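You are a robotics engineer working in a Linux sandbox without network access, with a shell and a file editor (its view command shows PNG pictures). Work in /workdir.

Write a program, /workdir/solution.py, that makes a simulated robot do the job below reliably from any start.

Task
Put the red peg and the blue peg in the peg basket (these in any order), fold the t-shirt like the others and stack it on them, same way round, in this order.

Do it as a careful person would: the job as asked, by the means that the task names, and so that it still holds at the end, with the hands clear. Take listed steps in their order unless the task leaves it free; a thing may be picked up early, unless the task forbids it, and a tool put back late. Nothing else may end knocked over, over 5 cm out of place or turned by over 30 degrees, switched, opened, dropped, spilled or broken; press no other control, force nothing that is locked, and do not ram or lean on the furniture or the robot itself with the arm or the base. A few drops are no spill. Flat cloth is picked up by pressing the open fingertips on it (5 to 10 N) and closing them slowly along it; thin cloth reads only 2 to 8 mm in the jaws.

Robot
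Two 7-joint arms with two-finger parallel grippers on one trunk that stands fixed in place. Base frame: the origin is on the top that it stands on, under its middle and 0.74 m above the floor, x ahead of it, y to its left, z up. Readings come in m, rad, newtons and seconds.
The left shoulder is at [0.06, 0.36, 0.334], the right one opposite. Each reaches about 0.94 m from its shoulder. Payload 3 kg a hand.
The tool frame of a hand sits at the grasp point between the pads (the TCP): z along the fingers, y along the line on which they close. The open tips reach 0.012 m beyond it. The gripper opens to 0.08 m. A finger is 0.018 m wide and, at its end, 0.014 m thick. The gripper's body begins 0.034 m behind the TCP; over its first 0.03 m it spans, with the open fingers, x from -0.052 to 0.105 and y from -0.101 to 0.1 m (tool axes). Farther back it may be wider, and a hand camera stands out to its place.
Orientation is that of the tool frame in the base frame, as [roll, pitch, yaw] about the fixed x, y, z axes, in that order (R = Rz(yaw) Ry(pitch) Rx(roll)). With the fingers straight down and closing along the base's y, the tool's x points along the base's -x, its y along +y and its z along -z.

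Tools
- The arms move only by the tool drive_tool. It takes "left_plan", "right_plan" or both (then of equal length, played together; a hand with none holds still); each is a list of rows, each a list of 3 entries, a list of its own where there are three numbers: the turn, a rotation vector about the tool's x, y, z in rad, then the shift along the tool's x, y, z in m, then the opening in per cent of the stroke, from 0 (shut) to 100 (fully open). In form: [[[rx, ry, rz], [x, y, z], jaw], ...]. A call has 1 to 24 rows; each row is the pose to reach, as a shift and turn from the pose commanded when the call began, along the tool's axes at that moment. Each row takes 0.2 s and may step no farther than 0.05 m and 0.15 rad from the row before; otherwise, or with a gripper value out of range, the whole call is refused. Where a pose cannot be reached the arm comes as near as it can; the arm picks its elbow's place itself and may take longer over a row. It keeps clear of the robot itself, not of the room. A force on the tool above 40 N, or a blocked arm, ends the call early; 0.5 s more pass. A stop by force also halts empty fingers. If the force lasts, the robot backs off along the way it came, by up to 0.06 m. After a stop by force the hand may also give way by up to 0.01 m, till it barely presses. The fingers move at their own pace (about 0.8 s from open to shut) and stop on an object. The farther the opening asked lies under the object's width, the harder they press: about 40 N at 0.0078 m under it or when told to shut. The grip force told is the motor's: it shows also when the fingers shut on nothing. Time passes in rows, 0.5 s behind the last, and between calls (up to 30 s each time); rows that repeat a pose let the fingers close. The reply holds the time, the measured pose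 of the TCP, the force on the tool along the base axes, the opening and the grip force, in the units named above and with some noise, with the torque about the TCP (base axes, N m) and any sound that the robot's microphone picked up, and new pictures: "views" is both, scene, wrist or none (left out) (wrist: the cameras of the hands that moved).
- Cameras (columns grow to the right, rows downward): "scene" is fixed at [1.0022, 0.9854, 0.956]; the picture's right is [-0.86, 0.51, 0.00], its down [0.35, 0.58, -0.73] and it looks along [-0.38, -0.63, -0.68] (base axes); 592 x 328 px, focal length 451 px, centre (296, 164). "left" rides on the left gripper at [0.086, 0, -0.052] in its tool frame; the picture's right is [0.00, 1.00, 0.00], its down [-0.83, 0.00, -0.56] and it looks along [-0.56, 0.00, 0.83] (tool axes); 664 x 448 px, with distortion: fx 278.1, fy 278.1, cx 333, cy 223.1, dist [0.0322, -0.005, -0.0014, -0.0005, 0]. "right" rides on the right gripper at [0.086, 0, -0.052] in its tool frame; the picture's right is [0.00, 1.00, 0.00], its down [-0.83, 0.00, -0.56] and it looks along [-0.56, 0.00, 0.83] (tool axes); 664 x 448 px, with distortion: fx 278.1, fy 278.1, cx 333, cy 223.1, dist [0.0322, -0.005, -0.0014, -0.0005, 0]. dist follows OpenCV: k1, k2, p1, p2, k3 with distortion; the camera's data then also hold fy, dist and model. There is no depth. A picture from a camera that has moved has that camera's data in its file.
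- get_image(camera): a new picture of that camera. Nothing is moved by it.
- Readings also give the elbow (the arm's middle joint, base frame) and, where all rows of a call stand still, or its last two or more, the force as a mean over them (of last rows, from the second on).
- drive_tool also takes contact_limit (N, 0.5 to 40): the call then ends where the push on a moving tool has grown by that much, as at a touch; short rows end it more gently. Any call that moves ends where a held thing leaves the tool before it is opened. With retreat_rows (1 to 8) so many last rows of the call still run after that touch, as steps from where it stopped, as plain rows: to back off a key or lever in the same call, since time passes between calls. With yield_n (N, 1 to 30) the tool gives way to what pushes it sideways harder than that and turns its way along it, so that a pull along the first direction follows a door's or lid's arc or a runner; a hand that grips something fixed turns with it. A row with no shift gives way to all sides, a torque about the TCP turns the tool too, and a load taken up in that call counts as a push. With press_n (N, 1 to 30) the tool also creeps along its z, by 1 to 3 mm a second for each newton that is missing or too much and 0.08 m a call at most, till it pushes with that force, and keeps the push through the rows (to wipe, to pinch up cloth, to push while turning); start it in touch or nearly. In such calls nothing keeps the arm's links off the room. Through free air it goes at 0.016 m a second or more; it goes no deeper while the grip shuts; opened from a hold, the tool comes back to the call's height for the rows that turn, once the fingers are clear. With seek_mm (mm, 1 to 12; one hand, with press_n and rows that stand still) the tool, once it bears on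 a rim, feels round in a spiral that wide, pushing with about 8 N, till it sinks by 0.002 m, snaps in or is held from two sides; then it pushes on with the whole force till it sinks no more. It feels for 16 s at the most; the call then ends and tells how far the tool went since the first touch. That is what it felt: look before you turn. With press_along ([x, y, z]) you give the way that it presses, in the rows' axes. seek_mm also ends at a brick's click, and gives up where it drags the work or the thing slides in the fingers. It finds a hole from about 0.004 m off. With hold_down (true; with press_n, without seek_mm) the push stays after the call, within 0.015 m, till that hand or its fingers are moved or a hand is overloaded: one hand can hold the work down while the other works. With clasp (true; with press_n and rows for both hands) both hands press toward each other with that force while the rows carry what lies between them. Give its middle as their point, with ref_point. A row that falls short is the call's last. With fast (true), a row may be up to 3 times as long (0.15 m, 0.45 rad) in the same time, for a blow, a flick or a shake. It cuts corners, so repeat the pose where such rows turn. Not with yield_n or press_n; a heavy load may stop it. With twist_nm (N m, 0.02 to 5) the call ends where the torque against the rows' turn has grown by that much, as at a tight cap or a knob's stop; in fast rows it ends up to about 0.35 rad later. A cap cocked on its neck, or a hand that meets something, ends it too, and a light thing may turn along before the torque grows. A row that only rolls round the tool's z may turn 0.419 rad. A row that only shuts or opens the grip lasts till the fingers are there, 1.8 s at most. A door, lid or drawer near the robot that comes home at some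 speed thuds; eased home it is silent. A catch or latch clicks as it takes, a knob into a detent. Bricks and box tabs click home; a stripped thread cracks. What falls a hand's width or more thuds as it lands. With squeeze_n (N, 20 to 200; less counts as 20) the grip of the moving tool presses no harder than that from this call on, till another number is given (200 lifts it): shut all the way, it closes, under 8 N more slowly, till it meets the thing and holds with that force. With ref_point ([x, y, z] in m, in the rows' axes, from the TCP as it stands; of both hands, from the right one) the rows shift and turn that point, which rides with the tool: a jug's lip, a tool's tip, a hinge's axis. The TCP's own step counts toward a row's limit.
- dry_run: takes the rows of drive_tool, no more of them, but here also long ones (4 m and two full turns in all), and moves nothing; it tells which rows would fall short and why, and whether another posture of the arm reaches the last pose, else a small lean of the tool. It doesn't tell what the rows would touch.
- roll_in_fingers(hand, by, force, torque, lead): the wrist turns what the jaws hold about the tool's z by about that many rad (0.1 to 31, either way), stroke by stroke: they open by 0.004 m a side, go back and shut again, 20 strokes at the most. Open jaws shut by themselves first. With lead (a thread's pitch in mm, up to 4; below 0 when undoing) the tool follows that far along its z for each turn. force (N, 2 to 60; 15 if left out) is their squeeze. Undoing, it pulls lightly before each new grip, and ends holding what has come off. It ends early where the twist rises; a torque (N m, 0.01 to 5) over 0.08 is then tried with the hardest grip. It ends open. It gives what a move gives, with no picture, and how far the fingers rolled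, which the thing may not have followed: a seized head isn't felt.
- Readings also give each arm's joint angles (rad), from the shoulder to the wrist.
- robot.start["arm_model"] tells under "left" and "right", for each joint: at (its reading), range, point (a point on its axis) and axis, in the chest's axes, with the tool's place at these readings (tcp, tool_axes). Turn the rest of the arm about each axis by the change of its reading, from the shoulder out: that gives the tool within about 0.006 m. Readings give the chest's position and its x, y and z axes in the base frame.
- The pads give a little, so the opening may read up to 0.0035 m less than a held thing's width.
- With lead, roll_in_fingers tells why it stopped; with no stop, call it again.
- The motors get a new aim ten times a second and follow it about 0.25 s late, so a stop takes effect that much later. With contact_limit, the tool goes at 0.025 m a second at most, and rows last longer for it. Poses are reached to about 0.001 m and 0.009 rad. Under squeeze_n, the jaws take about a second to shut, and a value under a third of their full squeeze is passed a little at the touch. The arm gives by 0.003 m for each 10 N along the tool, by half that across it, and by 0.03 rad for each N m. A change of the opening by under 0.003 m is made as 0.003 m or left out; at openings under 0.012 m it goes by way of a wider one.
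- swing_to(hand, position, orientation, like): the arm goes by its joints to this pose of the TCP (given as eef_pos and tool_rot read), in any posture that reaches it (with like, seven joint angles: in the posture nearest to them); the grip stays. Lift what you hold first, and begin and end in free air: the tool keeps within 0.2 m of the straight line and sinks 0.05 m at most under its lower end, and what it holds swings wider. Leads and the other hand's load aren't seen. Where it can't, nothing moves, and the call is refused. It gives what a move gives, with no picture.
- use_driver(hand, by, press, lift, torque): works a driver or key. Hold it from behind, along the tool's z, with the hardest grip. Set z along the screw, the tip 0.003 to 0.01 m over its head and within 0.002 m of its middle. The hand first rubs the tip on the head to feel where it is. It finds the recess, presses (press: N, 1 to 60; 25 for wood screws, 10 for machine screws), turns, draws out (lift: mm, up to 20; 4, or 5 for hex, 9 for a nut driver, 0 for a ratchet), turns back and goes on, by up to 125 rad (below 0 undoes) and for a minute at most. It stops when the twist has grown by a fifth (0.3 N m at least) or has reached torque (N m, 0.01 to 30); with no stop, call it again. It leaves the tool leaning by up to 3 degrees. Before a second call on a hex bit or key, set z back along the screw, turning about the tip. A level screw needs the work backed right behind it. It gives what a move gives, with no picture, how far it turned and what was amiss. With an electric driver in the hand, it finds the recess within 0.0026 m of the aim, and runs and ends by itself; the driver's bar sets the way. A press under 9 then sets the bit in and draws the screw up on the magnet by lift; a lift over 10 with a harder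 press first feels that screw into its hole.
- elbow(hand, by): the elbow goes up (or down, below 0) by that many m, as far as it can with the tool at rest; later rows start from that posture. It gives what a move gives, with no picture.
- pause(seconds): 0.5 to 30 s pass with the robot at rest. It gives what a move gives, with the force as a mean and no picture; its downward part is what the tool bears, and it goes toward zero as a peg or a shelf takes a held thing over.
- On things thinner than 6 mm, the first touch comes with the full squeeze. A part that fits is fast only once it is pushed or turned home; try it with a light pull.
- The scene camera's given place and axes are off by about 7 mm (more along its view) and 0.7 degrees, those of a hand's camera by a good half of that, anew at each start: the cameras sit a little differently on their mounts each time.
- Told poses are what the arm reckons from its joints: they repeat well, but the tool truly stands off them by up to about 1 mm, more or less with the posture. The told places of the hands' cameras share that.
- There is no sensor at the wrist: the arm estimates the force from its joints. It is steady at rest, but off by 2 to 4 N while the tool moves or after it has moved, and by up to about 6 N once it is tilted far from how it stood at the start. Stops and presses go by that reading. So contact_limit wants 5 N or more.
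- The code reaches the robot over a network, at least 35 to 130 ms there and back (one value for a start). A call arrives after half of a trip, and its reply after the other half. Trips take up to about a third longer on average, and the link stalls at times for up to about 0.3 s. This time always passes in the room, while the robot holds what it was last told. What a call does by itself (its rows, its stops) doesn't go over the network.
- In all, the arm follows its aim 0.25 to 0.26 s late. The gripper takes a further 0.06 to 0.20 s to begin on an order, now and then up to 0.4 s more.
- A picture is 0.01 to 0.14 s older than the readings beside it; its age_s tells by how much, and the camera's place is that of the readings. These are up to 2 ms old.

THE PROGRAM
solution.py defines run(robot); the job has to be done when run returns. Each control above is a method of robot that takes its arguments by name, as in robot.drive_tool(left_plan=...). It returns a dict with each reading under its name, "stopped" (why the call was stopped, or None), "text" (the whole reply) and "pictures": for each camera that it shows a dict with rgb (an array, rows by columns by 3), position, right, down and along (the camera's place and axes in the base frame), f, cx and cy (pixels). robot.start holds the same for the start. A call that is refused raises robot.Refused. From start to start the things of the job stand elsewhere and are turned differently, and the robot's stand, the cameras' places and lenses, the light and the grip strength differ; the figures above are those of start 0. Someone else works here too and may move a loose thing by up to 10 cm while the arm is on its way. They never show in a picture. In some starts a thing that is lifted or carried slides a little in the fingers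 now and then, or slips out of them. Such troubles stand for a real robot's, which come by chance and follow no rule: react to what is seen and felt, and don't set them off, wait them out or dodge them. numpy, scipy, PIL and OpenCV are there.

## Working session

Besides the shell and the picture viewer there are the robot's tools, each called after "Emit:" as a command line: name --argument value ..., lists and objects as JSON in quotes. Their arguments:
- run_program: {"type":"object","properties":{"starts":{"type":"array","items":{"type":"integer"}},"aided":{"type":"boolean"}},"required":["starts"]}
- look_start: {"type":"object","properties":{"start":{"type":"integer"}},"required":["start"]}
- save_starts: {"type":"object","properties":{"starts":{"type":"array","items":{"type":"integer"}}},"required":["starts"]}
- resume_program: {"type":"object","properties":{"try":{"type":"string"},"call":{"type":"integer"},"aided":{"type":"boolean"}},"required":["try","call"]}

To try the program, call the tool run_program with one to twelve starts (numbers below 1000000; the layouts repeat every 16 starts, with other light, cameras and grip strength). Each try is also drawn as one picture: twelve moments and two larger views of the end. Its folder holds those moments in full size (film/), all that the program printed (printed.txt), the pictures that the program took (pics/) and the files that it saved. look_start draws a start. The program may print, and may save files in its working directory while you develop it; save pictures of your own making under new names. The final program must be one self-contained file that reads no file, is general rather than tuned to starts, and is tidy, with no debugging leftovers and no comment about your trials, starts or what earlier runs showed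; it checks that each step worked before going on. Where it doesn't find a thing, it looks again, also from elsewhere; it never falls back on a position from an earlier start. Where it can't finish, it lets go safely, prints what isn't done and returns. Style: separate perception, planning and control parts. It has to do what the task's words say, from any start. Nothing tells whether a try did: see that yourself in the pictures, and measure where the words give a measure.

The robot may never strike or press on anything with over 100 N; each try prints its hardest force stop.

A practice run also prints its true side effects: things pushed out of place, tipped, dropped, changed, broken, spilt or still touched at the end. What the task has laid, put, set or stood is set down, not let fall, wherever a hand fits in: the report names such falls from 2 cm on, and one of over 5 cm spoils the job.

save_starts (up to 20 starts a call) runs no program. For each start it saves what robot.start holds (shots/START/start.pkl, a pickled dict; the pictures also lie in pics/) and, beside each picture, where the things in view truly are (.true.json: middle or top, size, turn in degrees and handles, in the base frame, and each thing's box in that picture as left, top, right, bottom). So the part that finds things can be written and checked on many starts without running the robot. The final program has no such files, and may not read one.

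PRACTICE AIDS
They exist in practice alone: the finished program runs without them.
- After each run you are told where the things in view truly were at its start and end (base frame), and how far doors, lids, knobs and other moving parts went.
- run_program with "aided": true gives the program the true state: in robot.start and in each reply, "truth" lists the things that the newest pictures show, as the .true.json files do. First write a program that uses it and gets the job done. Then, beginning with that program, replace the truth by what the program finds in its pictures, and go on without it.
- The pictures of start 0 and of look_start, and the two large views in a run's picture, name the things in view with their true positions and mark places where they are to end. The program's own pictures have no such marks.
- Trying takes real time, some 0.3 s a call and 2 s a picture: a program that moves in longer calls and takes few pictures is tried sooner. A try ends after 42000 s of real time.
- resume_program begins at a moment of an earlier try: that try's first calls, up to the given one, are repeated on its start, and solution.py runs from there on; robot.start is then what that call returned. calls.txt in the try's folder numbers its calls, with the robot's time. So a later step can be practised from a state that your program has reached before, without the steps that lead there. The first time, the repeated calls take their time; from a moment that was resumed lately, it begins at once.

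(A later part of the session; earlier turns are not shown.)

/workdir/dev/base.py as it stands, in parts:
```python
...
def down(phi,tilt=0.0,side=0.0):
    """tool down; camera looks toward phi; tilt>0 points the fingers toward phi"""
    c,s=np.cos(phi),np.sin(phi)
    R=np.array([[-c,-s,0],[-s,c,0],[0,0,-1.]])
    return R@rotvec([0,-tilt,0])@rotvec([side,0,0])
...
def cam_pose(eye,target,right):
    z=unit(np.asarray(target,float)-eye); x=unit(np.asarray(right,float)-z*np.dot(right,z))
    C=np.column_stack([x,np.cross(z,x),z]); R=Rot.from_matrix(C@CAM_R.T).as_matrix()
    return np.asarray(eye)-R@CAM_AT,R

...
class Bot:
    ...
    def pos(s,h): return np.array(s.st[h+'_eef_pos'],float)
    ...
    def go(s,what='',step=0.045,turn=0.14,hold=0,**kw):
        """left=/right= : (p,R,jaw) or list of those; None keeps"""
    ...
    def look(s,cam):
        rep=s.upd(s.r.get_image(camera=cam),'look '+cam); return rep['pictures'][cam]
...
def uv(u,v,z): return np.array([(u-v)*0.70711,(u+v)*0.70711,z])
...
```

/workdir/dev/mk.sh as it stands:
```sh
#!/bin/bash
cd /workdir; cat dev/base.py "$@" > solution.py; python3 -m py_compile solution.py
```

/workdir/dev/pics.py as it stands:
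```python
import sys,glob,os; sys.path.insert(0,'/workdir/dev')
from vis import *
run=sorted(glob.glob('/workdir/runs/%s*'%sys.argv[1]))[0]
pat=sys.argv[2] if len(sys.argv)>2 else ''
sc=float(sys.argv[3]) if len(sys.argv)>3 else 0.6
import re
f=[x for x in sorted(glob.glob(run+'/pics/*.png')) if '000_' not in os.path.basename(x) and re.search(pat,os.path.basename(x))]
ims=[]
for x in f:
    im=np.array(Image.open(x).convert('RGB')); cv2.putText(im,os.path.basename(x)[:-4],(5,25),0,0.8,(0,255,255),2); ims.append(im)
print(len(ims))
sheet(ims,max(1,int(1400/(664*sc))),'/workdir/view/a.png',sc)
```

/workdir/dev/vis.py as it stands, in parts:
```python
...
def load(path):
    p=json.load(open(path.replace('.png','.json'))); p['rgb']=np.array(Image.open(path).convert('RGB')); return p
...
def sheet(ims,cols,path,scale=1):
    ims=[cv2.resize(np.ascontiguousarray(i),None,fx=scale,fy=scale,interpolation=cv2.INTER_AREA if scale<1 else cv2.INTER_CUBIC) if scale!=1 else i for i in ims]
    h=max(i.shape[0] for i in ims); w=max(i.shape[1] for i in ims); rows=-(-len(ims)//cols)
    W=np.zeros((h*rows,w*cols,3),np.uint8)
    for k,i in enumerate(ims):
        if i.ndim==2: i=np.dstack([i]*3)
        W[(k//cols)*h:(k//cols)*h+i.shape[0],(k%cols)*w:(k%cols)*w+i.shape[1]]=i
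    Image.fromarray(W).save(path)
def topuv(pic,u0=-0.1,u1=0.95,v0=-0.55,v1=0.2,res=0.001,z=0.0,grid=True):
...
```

View /workdir/view/a.png

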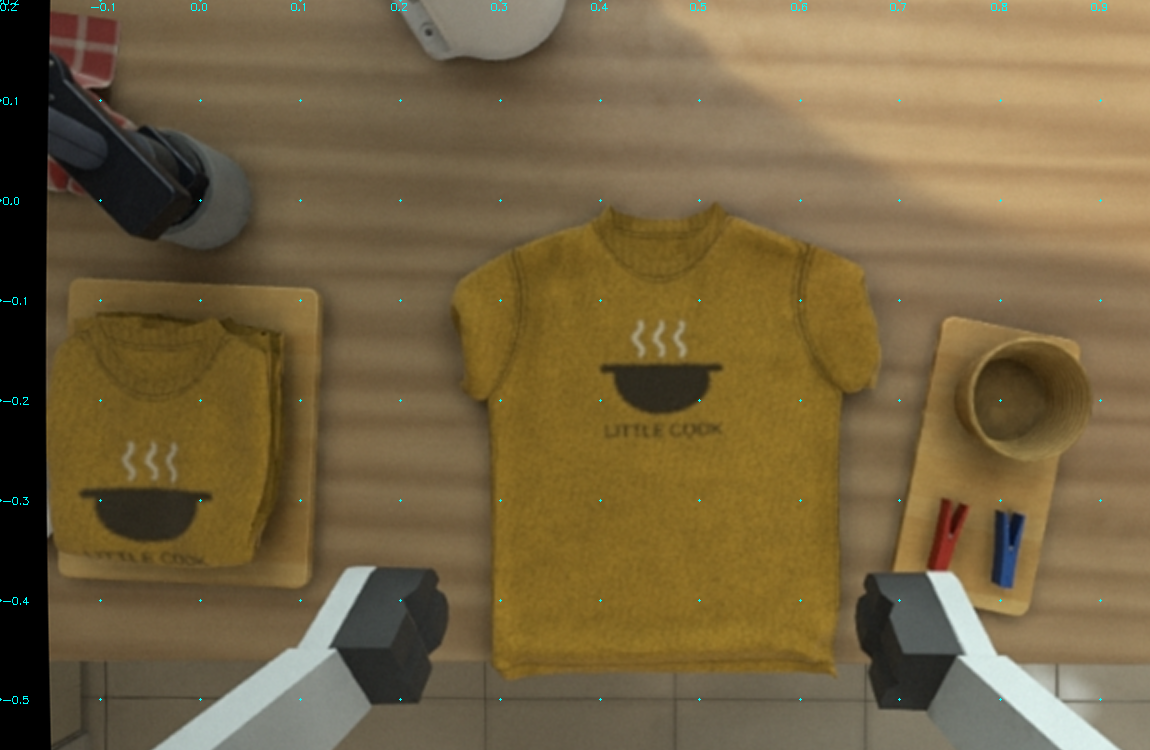

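```bash
cd /workdir; cat > dev/e6.py <<'EOF'
def run(robot):
    b=Bot(robot); t0=time.time()
    p,R=cam_pose(uv(0.47,-0.2,0.55),uv(0.47,-0.2,0),[0.707,0.707,0])
    b.go(left=[(b.pos('left'),),(p,R,100)],right=[([0.52,-0.25,0.33],down(0),100),([0.45,-0.45,0.3],down(0),100)]); b.look('left')
    p,R=cam_pose(uv(0.15,-0.22,0.42),uv(0.08,-0.24,0),[0.707,0.707,0])
    b.go(left=(p,R,100)); b.look('left')
    p,R=cam_pose(uv(0.75,-0.24,0.33),uv(0.78,-0.27,0),[0.707,0.707,0])
    b.go(left=(p,R,100)); b.look('left')
    print(round(time.time()-t0))
EOF
dev/mk.sh dev/e6.py
```

```text
(no output)
```

Emit:
run_program --starts '[16,17,18,19,20,21,23,24,25,27,28,29]'

```text
start 16: the program ran to its end; ended at 10 s after 6 calls; force stops 0; side effects: none; picture: runs/008_start16/film.png
truly, at the start (base frame, m): red peg middle [0.747, 0.301, 0.018], turned 23.0 degrees; peg basket top [0.708, 0.442, 0.015], turned -152.0 degrees; blue peg middle [0.8, 0.329, 0.018], turned 32.0 degrees; yellow t-shirt middle [0.446, 0.119, 0.035], its own corners (two of the hem, then the upper outer ends) [[0.5, 0.059, 0.002], [0.434, 0.1, 0.001], [0.504, 0.201, 0.001], [0.438, 0.025, 0.003]], the middle of its top edge [0.419, 0.221, 0.002], 17% lying open; peg basket middle [0.708, 0.442, 0.033], turned -152.0 degrees; folded yellow t-shirt middle [0.274, -0.114, 0.041], turned 39.0 degrees; folded yellow t-shirt middle [0.27, -0.105, 0.02], turned 36.0 degrees; shirt board middle [0.269, -0.111, 0.005], turned 38.0 degrees; peg board middle [0.739, 0.381, 0.005], turned 28.0 degrees
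truly, at the end (base frame, m): red peg middle [0.747, 0.301, 0.018], turned 23.0 degrees; peg basket top [0.708, 0.442, 0.015], turned -152.0 degrees; blue peg middle [0.8, 0.329, 0.018], turned 32.0 degrees; yellow t-shirt middle [0.446, 0.119, 0.035], its own corners (two of the hem, then the upper outer ends) [[0.5, 0.059, 0.002], [0.434, 0.1, 0.001], [0.504, 0.201, 0.001], [0.438, 0.025, 0.003]], the middle of its top edge [0.419, 0.221, 0.002], 17% lying open; peg board middle [0.739, 0.381, 0.005], turned 28.0 degrees; peg basket middle [0.708, 0.442, 0.033], turned -152.0 degrees
11

start 17: the program ran to its end; ended at 12 s after 6 calls; force stops 0; side effects: none; picture: runs/008_start17/film.png
truly, at the start (base frame, m): red peg middle [0.77, 0.308, 0.018], turned 51.0 degrees; peg basket top [0.67, 0.414, 0.015], turned -125.0 degrees; blue peg middle [0.804, 0.357, 0.018], turned 60.0 degrees; yellow t-shirt middle [0.473, 0.121, 0.035], its own corners (two of the hem, then the upper outer ends) [[0.419, 0.181, 0.002], [0.486, 0.141, 0.001], [0.415, 0.04, 0.001], [0.482, 0.215, 0.003]], the middle of its top edge [0.5, 0.019, 0.002], 17% lying open; folded yellow t-shirt middle [0.267, -0.12, 0.041], turned 60.0 degrees; folded yellow t-shirt middle [0.251, -0.122, 0.02], turned 57.0 degrees; peg basket middle [0.67, 0.414, 0.033], turned -125.0 degrees; shirt board middle [0.261, -0.12, 0.005], turned 59.0 degrees
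truly, at the end (base frame, m): red peg middle [0.77, 0.308, 0.018], turned 51.0 degrees; peg basket top [0.67, 0.414, 0.015], turned -125.0 degrees; blue peg middle [0.804, 0.357, 0.018], turned 60.0 degrees; yellow t-shirt middle [0.473, 0.121, 0.035], its own corners (two of the hem, then the upper outer ends) [[0.419, 0.181, 0.002], [0.486, 0.141, 0.001], [0.415, 0.04, 0.001], [0.482, 0.215, 0.003]], the middle of its top edge [0.5, 0.019, 0.002], 17% lying open; peg basket middle [0.67, 0.414, 0.033], turned -125.0 degrees; peg board middle [0.726, 0.375, 0.005], turned 55.0 degrees
12

start 18: the program ran to its end; ended at 11 s after 6 calls; force stops 0; side effects: none; picture: runs/008_start18/film.png
truly, at the start (base frame, m): red peg middle [0.81, 0.317, 0.018], turned 45.0 degrees; peg basket top [0.721, 0.433, 0.015], turned -130.0 degrees; blue peg middle [0.849, 0.363, 0.018], turned 54.0 degrees; yellow t-shirt middle [0.473, 0.121, 0.035], its own corners (two of the hem, then the upper outer ends) [[0.419, 0.181, 0.002], [0.486, 0.141, 0.001], [0.415, 0.04, 0.001], [0.482, 0.216, 0.003]], the middle of its top edge [0.5, 0.019, 0.002], 17% lying open; folded yellow t-shirt middle [0.243, -0.107, 0.041], turned 43.0 degrees; folded yellow t-shirt middle [0.236, -0.102, 0.02], turned 40.0 degrees; shirt board middle [0.237, -0.105, 0.005], turned 42.0 degrees; peg basket middle [0.721, 0.433, 0.033], turned -130.0 degrees
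truly, at the end (base frame, m): red peg middle [0.81, 0.317, 0.018], turned 45.0 degrees; peg basket top [0.721, 0.433, 0.015], turned -130.0 degrees; blue peg middle [0.849, 0.363, 0.018], turned 54.0 degrees; yellow t-shirt middle [0.473, 0.121, 0.035], its own corners (two of the hem, then the upper outer ends) [[0.419, 0.181, 0.002], [0.486, 0.141, 0.001], [0.415, 0.04, 0.001], [0.482, 0.216, 0.003]], the middle of its top edge [0.5, 0.019, 0.002], 17% lying open; peg basket middle [0.721, 0.433, 0.033], turned -130.0 degrees; peg board middle [0.772, 0.389, 0.005], turned 50.0 degrees
10

start 19: the program ran to its end; ended at 11 s after 6 calls; force stops 0; side effects: none; picture: runs/008_start19/film.png
truly, at the start (base frame, m): red peg middle [0.767, 0.295, 0.018], turned 53.0 degrees; peg basket top [0.663, 0.398, 0.015], turned -123.0 degrees; blue peg middle [0.8, 0.346, 0.018], turned 62.0 degrees; yellow t-shirt middle [0.473, 0.121, 0.035], its own corners (two of the hem, then the upper outer ends) [[0.419, 0.181, 0.002], [0.486, 0.141, 0.001], [0.415, 0.04, 0.001], [0.482, 0.216, 0.003]], the middle of its top edge [0.5, 0.019, 0.002], 17% lying open; peg basket middle [0.663, 0.398, 0.033], turned -123.0 degrees; peg board middle [0.72, 0.361, 0.005], turned 57.0 degrees
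truly, at the end (base frame, m): red peg middle [0.767, 0.295, 0.018], turned 53.0 degrees; peg basket top [0.663, 0.398, 0.015], turned -123.0 degrees; blue peg middle [0.8, 0.346, 0.018], turned 62.0 degrees; yellow t-shirt middle [0.473, 0.121, 0.035], its own corners (two of the hem, then the upper outer ends) [[0.419, 0.181, 0.002], [0.486, 0.141, 0.001], [0.415, 0.04, 0.001], [0.482, 0.216, 0.003]], the middle of its top edge [0.5, 0.019, 0.002], 17% lying open; peg basket middle [0.663, 0.398, 0.033], turned -123.0 degrees; peg board middle [0.72, 0.361, 0.005], turned 57.0 degrees
12

start 20: the program ran to its end; ended at 11 s after 6 calls; force stops 0; side effects: none; picture: runs/008_start20/film.png
truly, at the start (base frame, m): red peg middle [0.826, 0.315, 0.018], turned 58.0 degrees; peg basket top [0.713, 0.407, 0.015], turned -118.0 degrees; blue peg middle [0.854, 0.368, 0.018], turned 67.0 degrees; yellow t-shirt middle [0.446, 0.119, 0.035], its own corners (two of the hem, then the upper outer ends) [[0.5, 0.059, 0.002], [0.434, 0.1, 0.001], [0.504, 0.201, 0.001], [0.438, 0.025, 0.003]], the middle of its top edge [0.419, 0.221, 0.002], 17% lying open; folded yellow t-shirt middle [0.234, -0.152, 0.041], turned 46.0 degrees; folded yellow t-shirt middle [0.224, -0.149, 0.02], turned 44.0 degrees; shirt board middle [0.228, -0.15, 0.005], turned 45.0 degrees
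truly, at the end (base frame, m): red peg middle [0.826, 0.315, 0.018], turned 58.0 degrees; peg basket top [0.713, 0.407, 0.015], turned -118.0 degrees; blue peg middle [0.854, 0.368, 0.018], turned 67.0 degrees; yellow t-shirt middle [0.446, 0.119, 0.035], its own corners (two of the hem, then the upper outer ends) [[0.5, 0.059, 0.002], [0.434, 0.1, 0.001], [0.504, 0.201, 0.001], [0.438, 0.025, 0.003]], the middle of its top edge [0.419, 0.221, 0.002], 17% lying open; peg basket middle [0.713, 0.407, 0.033], turned -118.0 degrees; peg board middle [0.773, 0.376, 0.005], turned 62.0 degrees
10

start 21: the program ran to its end; ended at 12 s after 6 calls; force stops 0; side effects: none; picture: runs/008_start21/film.png
truly, at the start (base frame, m): red peg middle [0.794, 0.296, 0.018], turned 59.0 degrees; peg basket top [0.679, 0.386, 0.015], turned -116.0 degrees; blue peg middle [0.82, 0.35, 0.018], turned 68.0 degrees; yellow t-shirt middle [0.473, 0.121, 0.035], its own corners (two of the hem, then the upper outer ends) [[0.419, 0.181, 0.002], [0.486, 0.141, 0.001], [0.415, 0.04, 0.001], [0.482, 0.216, 0.003]], the middle of its top edge [0.5, 0.019, 0.002], 17% lying open; peg basket middle [0.679, 0.386, 0.033], turned -116.0 degrees; folded yellow t-shirt middle [0.258, -0.136, 0.041], turned 42.0 degrees; folded yellow t-shirt middle [0.251, -0.129, 0.02], turned 39.0 degrees
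truly, at the end (base frame, m): red peg middle [0.794, 0.296, 0.018], turned 59.0 degrees; peg basket top [0.679, 0.386, 0.015], turned -116.0 degrees; blue peg middle [0.82, 0.35, 0.018], turned 68.0 degrees; yellow t-shirt middle [0.473, 0.121, 0.035], its own corners (two of the hem, then the upper outer ends) [[0.419, 0.181, 0.002], [0.486, 0.141, 0.001], [0.415, 0.04, 0.001], [0.482, 0.216, 0.003]], the middle of its top edge [0.5, 0.019, 0.002], 17% lying open; peg basket middle [0.679, 0.386, 0.033], turned -116.0 degrees; peg board middle [0.74, 0.356, 0.005], turned 64.0 degrees
11

start 23: the program ran to its end; ended at 11 s after 6 calls; force stops 0; side effects: none; picture: runs/008_start23/film.png
truly, at the start (base frame, m): red peg middle [0.778, 0.276, 0.018], turned 49.0 degrees; peg basket top [0.681, 0.386, 0.015], turned -127.0 degrees; blue peg middle [0.814, 0.325, 0.018], turned 58.0 degrees; yellow t-shirt middle [0.446, 0.119, 0.035], its own corners (two of the hem, then the upper outer ends) [[0.5, 0.059, 0.002], [0.434, 0.1, 0.001], [0.504, 0.201, 0.001], [0.438, 0.025, 0.003]], the middle of its top edge [0.419, 0.221, 0.002], 17% lying open; peg basket middle [0.681, 0.386, 0.033], turned -127.0 degrees; peg board middle [0.735, 0.345, 0.005], turned 53.0 degrees
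truly, at the end (base frame, m): red peg middle [0.778, 0.276, 0.018], turned 49.0 degrees; peg basket top [0.681, 0.386, 0.015], turned -127.0 degrees; blue peg middle [0.814, 0.325, 0.018], turned 58.0 degrees; yellow t-shirt middle [0.446, 0.119, 0.035], its own corners (two of the hem, then the upper outer ends) [[0.5, 0.059, 0.002], [0.434, 0.1, 0.001], [0.504, 0.201, 0.001], [0.438, 0.025, 0.003]], the middle of its top edge [0.419, 0.221, 0.002], 17% lying open; peg basket middle [0.681, 0.386, 0.033], turned -127.0 degrees; peg board middle [0.735, 0.345, 0.005], turned 53.0 degrees
11

start 24: the program ran to its end; ended at 10 s after 6 calls; force stops 0; side effects: none; picture: runs/008_start24/film.png
truly, at the start (base frame, m): red peg middle [0.795, 0.317, 0.018], turned 64.0 degrees; peg basket top [0.674, 0.398, 0.015], turned -112.0 degrees; blue peg middle [0.818, 0.373, 0.018], turned 73.0 degrees; yellow t-shirt middle [0.473, 0.121, 0.035], its own corners (two of the hem, then the upper outer ends) [[0.419, 0.181, 0.002], [0.486, 0.141, 0.001], [0.415, 0.04, 0.001], [0.482, 0.216, 0.003]], the middle of its top edge [0.5, 0.019, 0.002], 17% lying open; peg basket middle [0.674, 0.398, 0.033], turned -112.0 degrees; peg board middle [0.737, 0.373, 0.005], turned 68.0 degrees
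truly, at the end (base frame, m): red peg middle [0.795, 0.317, 0.018], turned 64.0 degrees; peg basket top [0.674, 0.398, 0.015], turned -112.0 degrees; blue peg middle [0.818, 0.373, 0.018], turned 73.0 degrees; yellow t-shirt middle [0.473, 0.121, 0.035], its own corners (two of the hem, then the upper outer ends) [[0.419, 0.181, 0.002], [0.486, 0.141, 0.001], [0.415, 0.04, 0.001], [0.482, 0.216, 0.003]], the middle of its top edge [0.5, 0.019, 0.002], 17% lying open; peg basket middle [0.674, 0.398, 0.033], turned -112.0 degrees; peg board middle [0.737, 0.373, 0.005], turned 68.0 degrees; folded yellow t-shirt middle [0.268, -0.137, 0.041], turned 50.0 degrees
9

start 25: the program ran to its end; ended at 11 s after 6 calls; force stops 0; side effects: none; picture: runs/008_start25/film.png
truly, at the start (base frame, m): red peg middle [0.746, 0.296, 0.018], turned 27.0 degrees; peg basket top [0.696, 0.433, 0.015], turned -148.0 degrees; blue peg middle [0.797, 0.327, 0.018], turned 36.0 degrees; yellow t-shirt middle [0.458, 0.105, 0.037], its own corners (two of the hem, then the upper outer ends) [[0.419, 0.048, 0.002], [0.429, 0.1, 0.002], [0.529, 0.189, 0.001], [0.493, 0.05, 0.005]], the middle of its top edge [0.487, 0.124, 0.058], 17% lying open; peg basket middle [0.696, 0.433, 0.033], turned -148.0 degrees; peg board middle [0.732, 0.375, 0.005], turned 32.0 degrees
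truly, at the end (base frame, m): red peg middle [0.746, 0.296, 0.018], turned 27.0 degrees; peg basket top [0.696, 0.433, 0.015], turned -148.0 degrees; blue peg middle [0.797, 0.327, 0.018], turned 36.0 degrees; yellow t-shirt middle [0.458, 0.105, 0.037], its own corners (two of the hem, then the upper outer ends) [[0.419, 0.048, 0.002], [0.429, 0.1, 0.002], [0.529, 0.189, 0.001], [0.493, 0.05, 0.005]], the middle of its top edge [0.487, 0.124, 0.058], 17% lying open; peg board middle [0.732, 0.375, 0.005], turned 32.0 degrees; peg basket middle [0.696, 0.433, 0.033], turned -148.0 degrees
11

start 27: the program ran to its end; ended at 12 s after 6 calls; force stops 0; side effects: none; picture: runs/008_start27/film.png
truly, at the start (base frame, m): red peg middle [0.762, 0.329, 0.018], turned 55.0 degrees; peg basket top [0.654, 0.427, 0.015], turned -120.0 degrees; blue peg middle [0.793, 0.381, 0.018], turned 64.0 degrees; yellow t-shirt middle [0.473, 0.121, 0.035], its own corners (two of the hem, then the upper outer ends) [[0.419, 0.181, 0.002], [0.486, 0.141, 0.001], [0.415, 0.04, 0.001], [0.482, 0.215, 0.003]], the middle of its top edge [0.5, 0.019, 0.002], 17% lying open; peg basket middle [0.654, 0.427, 0.033], turned -120.0 degrees; folded yellow t-shirt middle [0.275, -0.106, 0.041], turned 24.0 degrees; folded yellow t-shirt middle [0.266, -0.101, 0.02], turned 22.0 degrees
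truly, at the end (base frame, m): red peg middle [0.762, 0.329, 0.018], turned 55.0 degrees; peg basket top [0.654, 0.427, 0.015], turned -120.0 degrees; blue peg middle [0.793, 0.381, 0.018], turned 64.0 degrees; yellow t-shirt middle [0.473, 0.121, 0.035], its own corners (two of the hem, then the upper outer ends) [[0.419, 0.181, 0.002], [0.486, 0.141, 0.001], [0.415, 0.04, 0.001], [0.482, 0.215, 0.003]], the middle of its top edge [0.5, 0.019, 0.002], 17% lying open; peg board middle [0.713, 0.393, 0.005], turned 60.0 degrees; peg basket middle [0.654, 0.427, 0.033], turned -120.0 degrees
12

start 28: the program ran to its end; ended at 10 s after 6 calls; force stops 0; side effects: none; picture: runs/008_start28/film.png
truly, at the start (base frame, m): red peg middle [0.786, 0.327, 0.018], turned 41.0 degrees; peg basket top [0.705, 0.448, 0.015], turned -134.0 degrees; blue peg middle [0.828, 0.37, 0.018], turned 50.0 degrees; yellow t-shirt middle [0.458, 0.105, 0.037], its own corners (two of the hem, then the upper outer ends) [[0.419, 0.048, 0.002], [0.429, 0.101, 0.002], [0.529, 0.189, 0.001], [0.493, 0.05, 0.005]], the middle of its top edge [0.487, 0.124, 0.058], 17% lying open; peg basket middle [0.705, 0.448, 0.033], turned -134.0 degrees; folded yellow t-shirt middle [0.245, -0.128, 0.041], turned 40.0 degrees
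truly, at the end (base frame, m): red peg middle [0.786, 0.327, 0.018], turned 41.0 degrees; peg basket top [0.705, 0.448, 0.015], turned -134.0 degrees; blue peg middle [0.828, 0.37, 0.018], turned 50.0 degrees; yellow t-shirt middle [0.458, 0.105, 0.037], its own corners (two of the hem, then the upper outer ends) [[0.419, 0.048, 0.002], [0.429, 0.101, 0.002], [0.529, 0.189, 0.001], [0.493, 0.05, 0.005]], the middle of its top edge [0.487, 0.124, 0.058], 17% lying open; peg basket middle [0.705, 0.448, 0.033], turned -134.0 degrees; peg board middle [0.753, 0.401, 0.005], turned 46.0 degrees
11

start 29: the program ran to its end; ended at 11 s after 6 calls; force stops 0; side effects: none; picture: runs/008_start29/film.png
truly, at the start (base frame, m): red peg middle [0.781, 0.283, 0.018], turned 33.0 degrees; peg basket top [0.717, 0.414, 0.015], turned -142.0 degrees; blue peg middle [0.828, 0.32, 0.018], turned 42.0 degrees; yellow t-shirt middle [0.446, 0.119, 0.035], its own corners (two of the hem, then the upper outer ends) [[0.5, 0.059, 0.002], [0.434, 0.1, 0.001], [0.504, 0.201, 0.001], [0.438, 0.025, 0.003]], the middle of its top edge [0.419, 0.221, 0.002], 17% lying open; peg basket middle [0.717, 0.414, 0.033], turned -142.0 degrees; peg board middle [0.758, 0.361, 0.005], turned 38.0 degrees
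truly, at the end (base frame, m): red peg middle [0.781, 0.283, 0.018], turned 33.0 degrees; peg basket top [0.717, 0.414, 0.015], turned -142.0 degrees; blue peg middle [0.828, 0.32, 0.018], turned 42.0 degrees; yellow t-shirt middle [0.446, 0.119, 0.035], its own corners (two of the hem, then the upper outer ends) [[0.5, 0.059, 0.002], [0.434, 0.1, 0.001], [0.504, 0.201, 0.001], [0.438, 0.025, 0.003]], the middle of its top edge [0.419, 0.221, 0.002], 17% lying open; peg basket middle [0.717, 0.414, 0.033], turned -142.0 degrees; peg board middle [0.758, 0.361, 0.005], turned 38.0 degrees
10
```

```bash
cd /workdir; python3 -c "
import sys,glob; sys.path.insert(0,'dev')
from vis import *
ims=[]
for d in sorted(glob.glob('runs/008_*')):
    f=sorted(glob.glob(d+'/pics/*left.png'))
    ims.append(topuv(load(f[1]),u0=-0.2,u1=1.0,res=0.0026,grid=False))
sheet(ims,3,'view/a.png')
"
```

```text
(no output)
```

View /workdir/view/a.png

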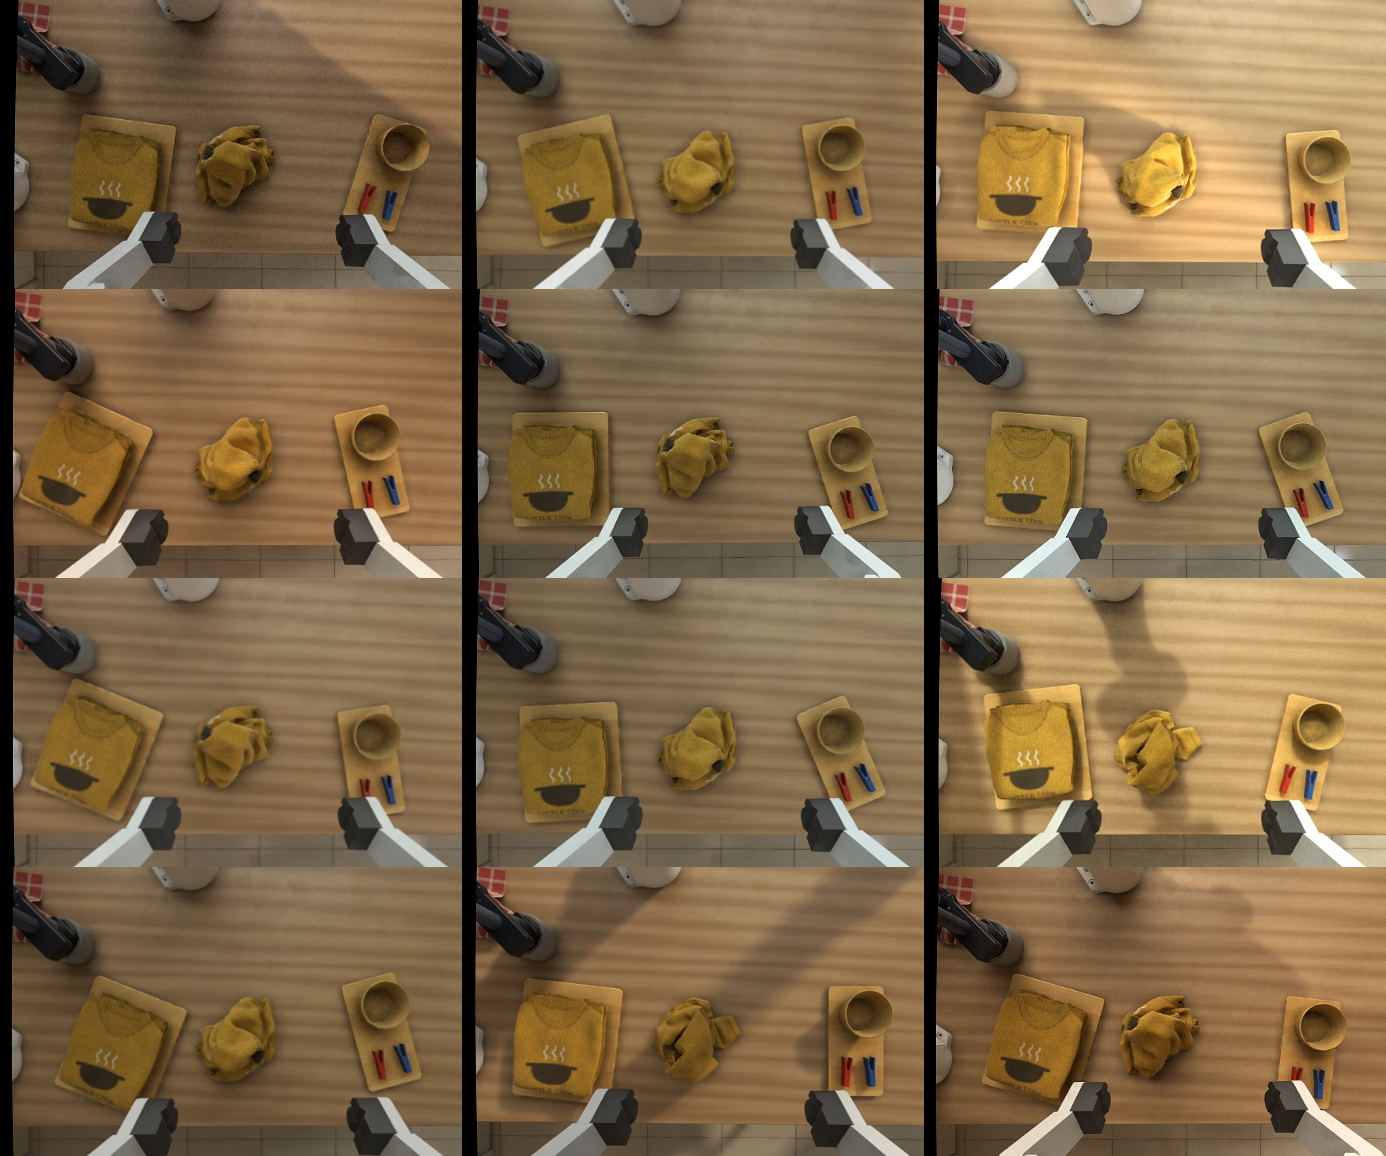

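```bash
cd /workdir
python3 -c "
import sys,glob; sys.path.insert(0,'dev')
from vis import *
ims=[]
for d in sorted(glob.glob('runs/008_*')):
    f=sorted(glob.glob(d+'/pics/*left.png'))
    im=topuv(load(f[1]),u0=-0.2,u1=1.0,res=0.002,grid=False).astype(np.float32)
    im=cv2.GaussianBlur(im,(0,0),1.0)+4
    f1=np.log(im[...,1]/im[...,2]); f2=np.log(im[...,0]/im[...,1])
    s=(im[...,1]-im[...,2])/im[...,0]
    P=lambda u,v:(slice(int((0.2-v)/0.002)-15,int((0.2-v)/0.002)+15),slice(int((u+0.2)/0.002)-15,int((u+0.2)/0.002)+15))
    print(d[-2:],'table',np.round([np.median(x[P(0.6,-0.05)]) for x in (f1,f2,s)],2),'heap',np.round([np.median(x[P(0.41,-0.24)]) for x in (f1,f2,s)],2),'pile',np.round([np.median(x[P(0.05,-0.22)]) for x in (f1,f2,s)],2))
    t=np.median(s[P(0.6,-0.05)])
    ims.append(cv2.applyColorMap(np.clip((s-t+0.1)/0.55*255,0,255).astype(np.uint8),cv2.COLORMAP_TURBO)[...,::-1])
sheet([ims[i] for i in (0,2,3,6,8,10)],3,'view/a.png',0.75)
"
```

```text
16 table [0.28 0.23 0.19] heap [1.04 0.34 0.46] pile [0.95 0.28 0.46]
17 table [0.3  0.18 0.22] heap [0.96 0.23 0.49] pile [0.94 0.26 0.47]
18 table [0.31 0.15 0.23] heap [0.96 0.25 0.48] pile [0.96 0.28 0.46]
19 table [0.37 0.26 0.24] heap [1.01 0.33 0.46] pile [0.99 0.35 0.44]
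20 table [0.3  0.16 0.22] heap [0.95 0.27 0.47] pile [0.92 0.24 0.47]
21 table [0.28 0.14 0.21] heap [0.91 0.21 0.48] pile [0.89 0.24 0.46]
23 table [0.29 0.17 0.21] heap [0.95 0.3  0.45] pile [0.94 0.28 0.46]
24 table [0.28 0.14 0.22] heap [0.93 0.22 0.48] pile [0.91 0.25 0.47]
25 table [0.38 0.18 0.26] heap [1.05 0.27 0.5 ] pile [0.98 0.25 0.48]
27 table [0.33 0.18 0.23] heap [1.   0.26 0.49] pile [1.01 0.29 0.48]
28 table [0.3  0.21 0.21] heap [0.98 0.31 0.46] pile [1.01 0.33 0.46]
29 table [0.38 0.27 0.24] heap [1.12 0.39 0.46] pile [1.06 0.36 0.45]
```

View /workdir/view/a.png

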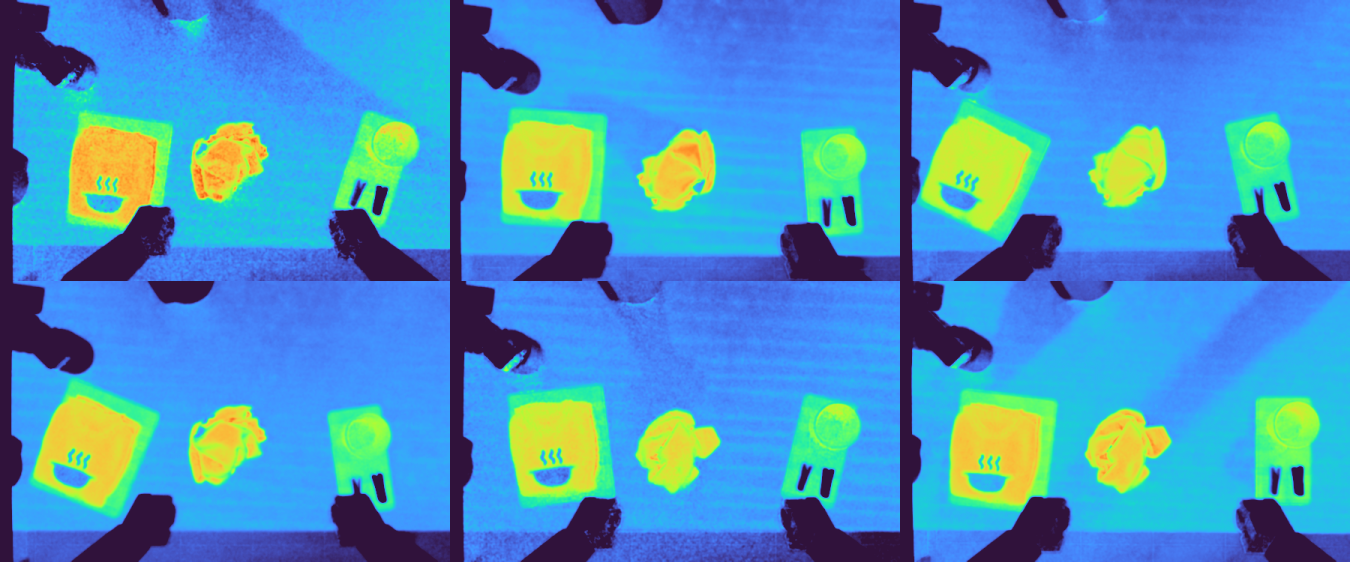

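```bash
cd /workdir; python3 -c "
import sys,glob; sys.path.insert(0,'dev')
from vis import *
ims=[]
for d in sorted(glob.glob('runs/008_*')):
    f=sorted(glob.glob(d+'/pics/*left.png'))
    im=topuv(load(f[1]),u0=-0.2,u1=1.0,res=0.002,grid=False).astype(np.float32)
    im=cv2.GaussianBlur(im,(0,0),1.0)+4
    s=np.log(im[...,1]/im[...,2])
    P=lambda u,v:(slice(int((0.2-v)/0.002)-15,int((0.2-v)/0.002)+15),slice(int((u+0.2)/0.002)-15,int((u+0.2)/0.002)+15))
    t=np.median(s[P(0.6,-0.05)])
    ims.append(cv2.applyColorMap(np.clip((s-t+0.1)/1.0*255,0,255).astype(np.uint8),cv2.COLORMAP_TURBO)[...,::-1])
a=[ims[i] for i in (0,2,8)]
for s in (16,18,25):
    f=sorted(glob.glob(f'runs/008_start{s}/pics/*left.png')); a.append(load(f[2])['rgb'][:375,:600])
for s in (16,18,25):
    f=sorted(glob.glob(f'runs/008_start{s}/pics/*left.png')); a.append(load(f[3])['rgb'][:375,:600])
sheet(a,3,'view/a.png',0.75)
"
```

```text
(no output)
```

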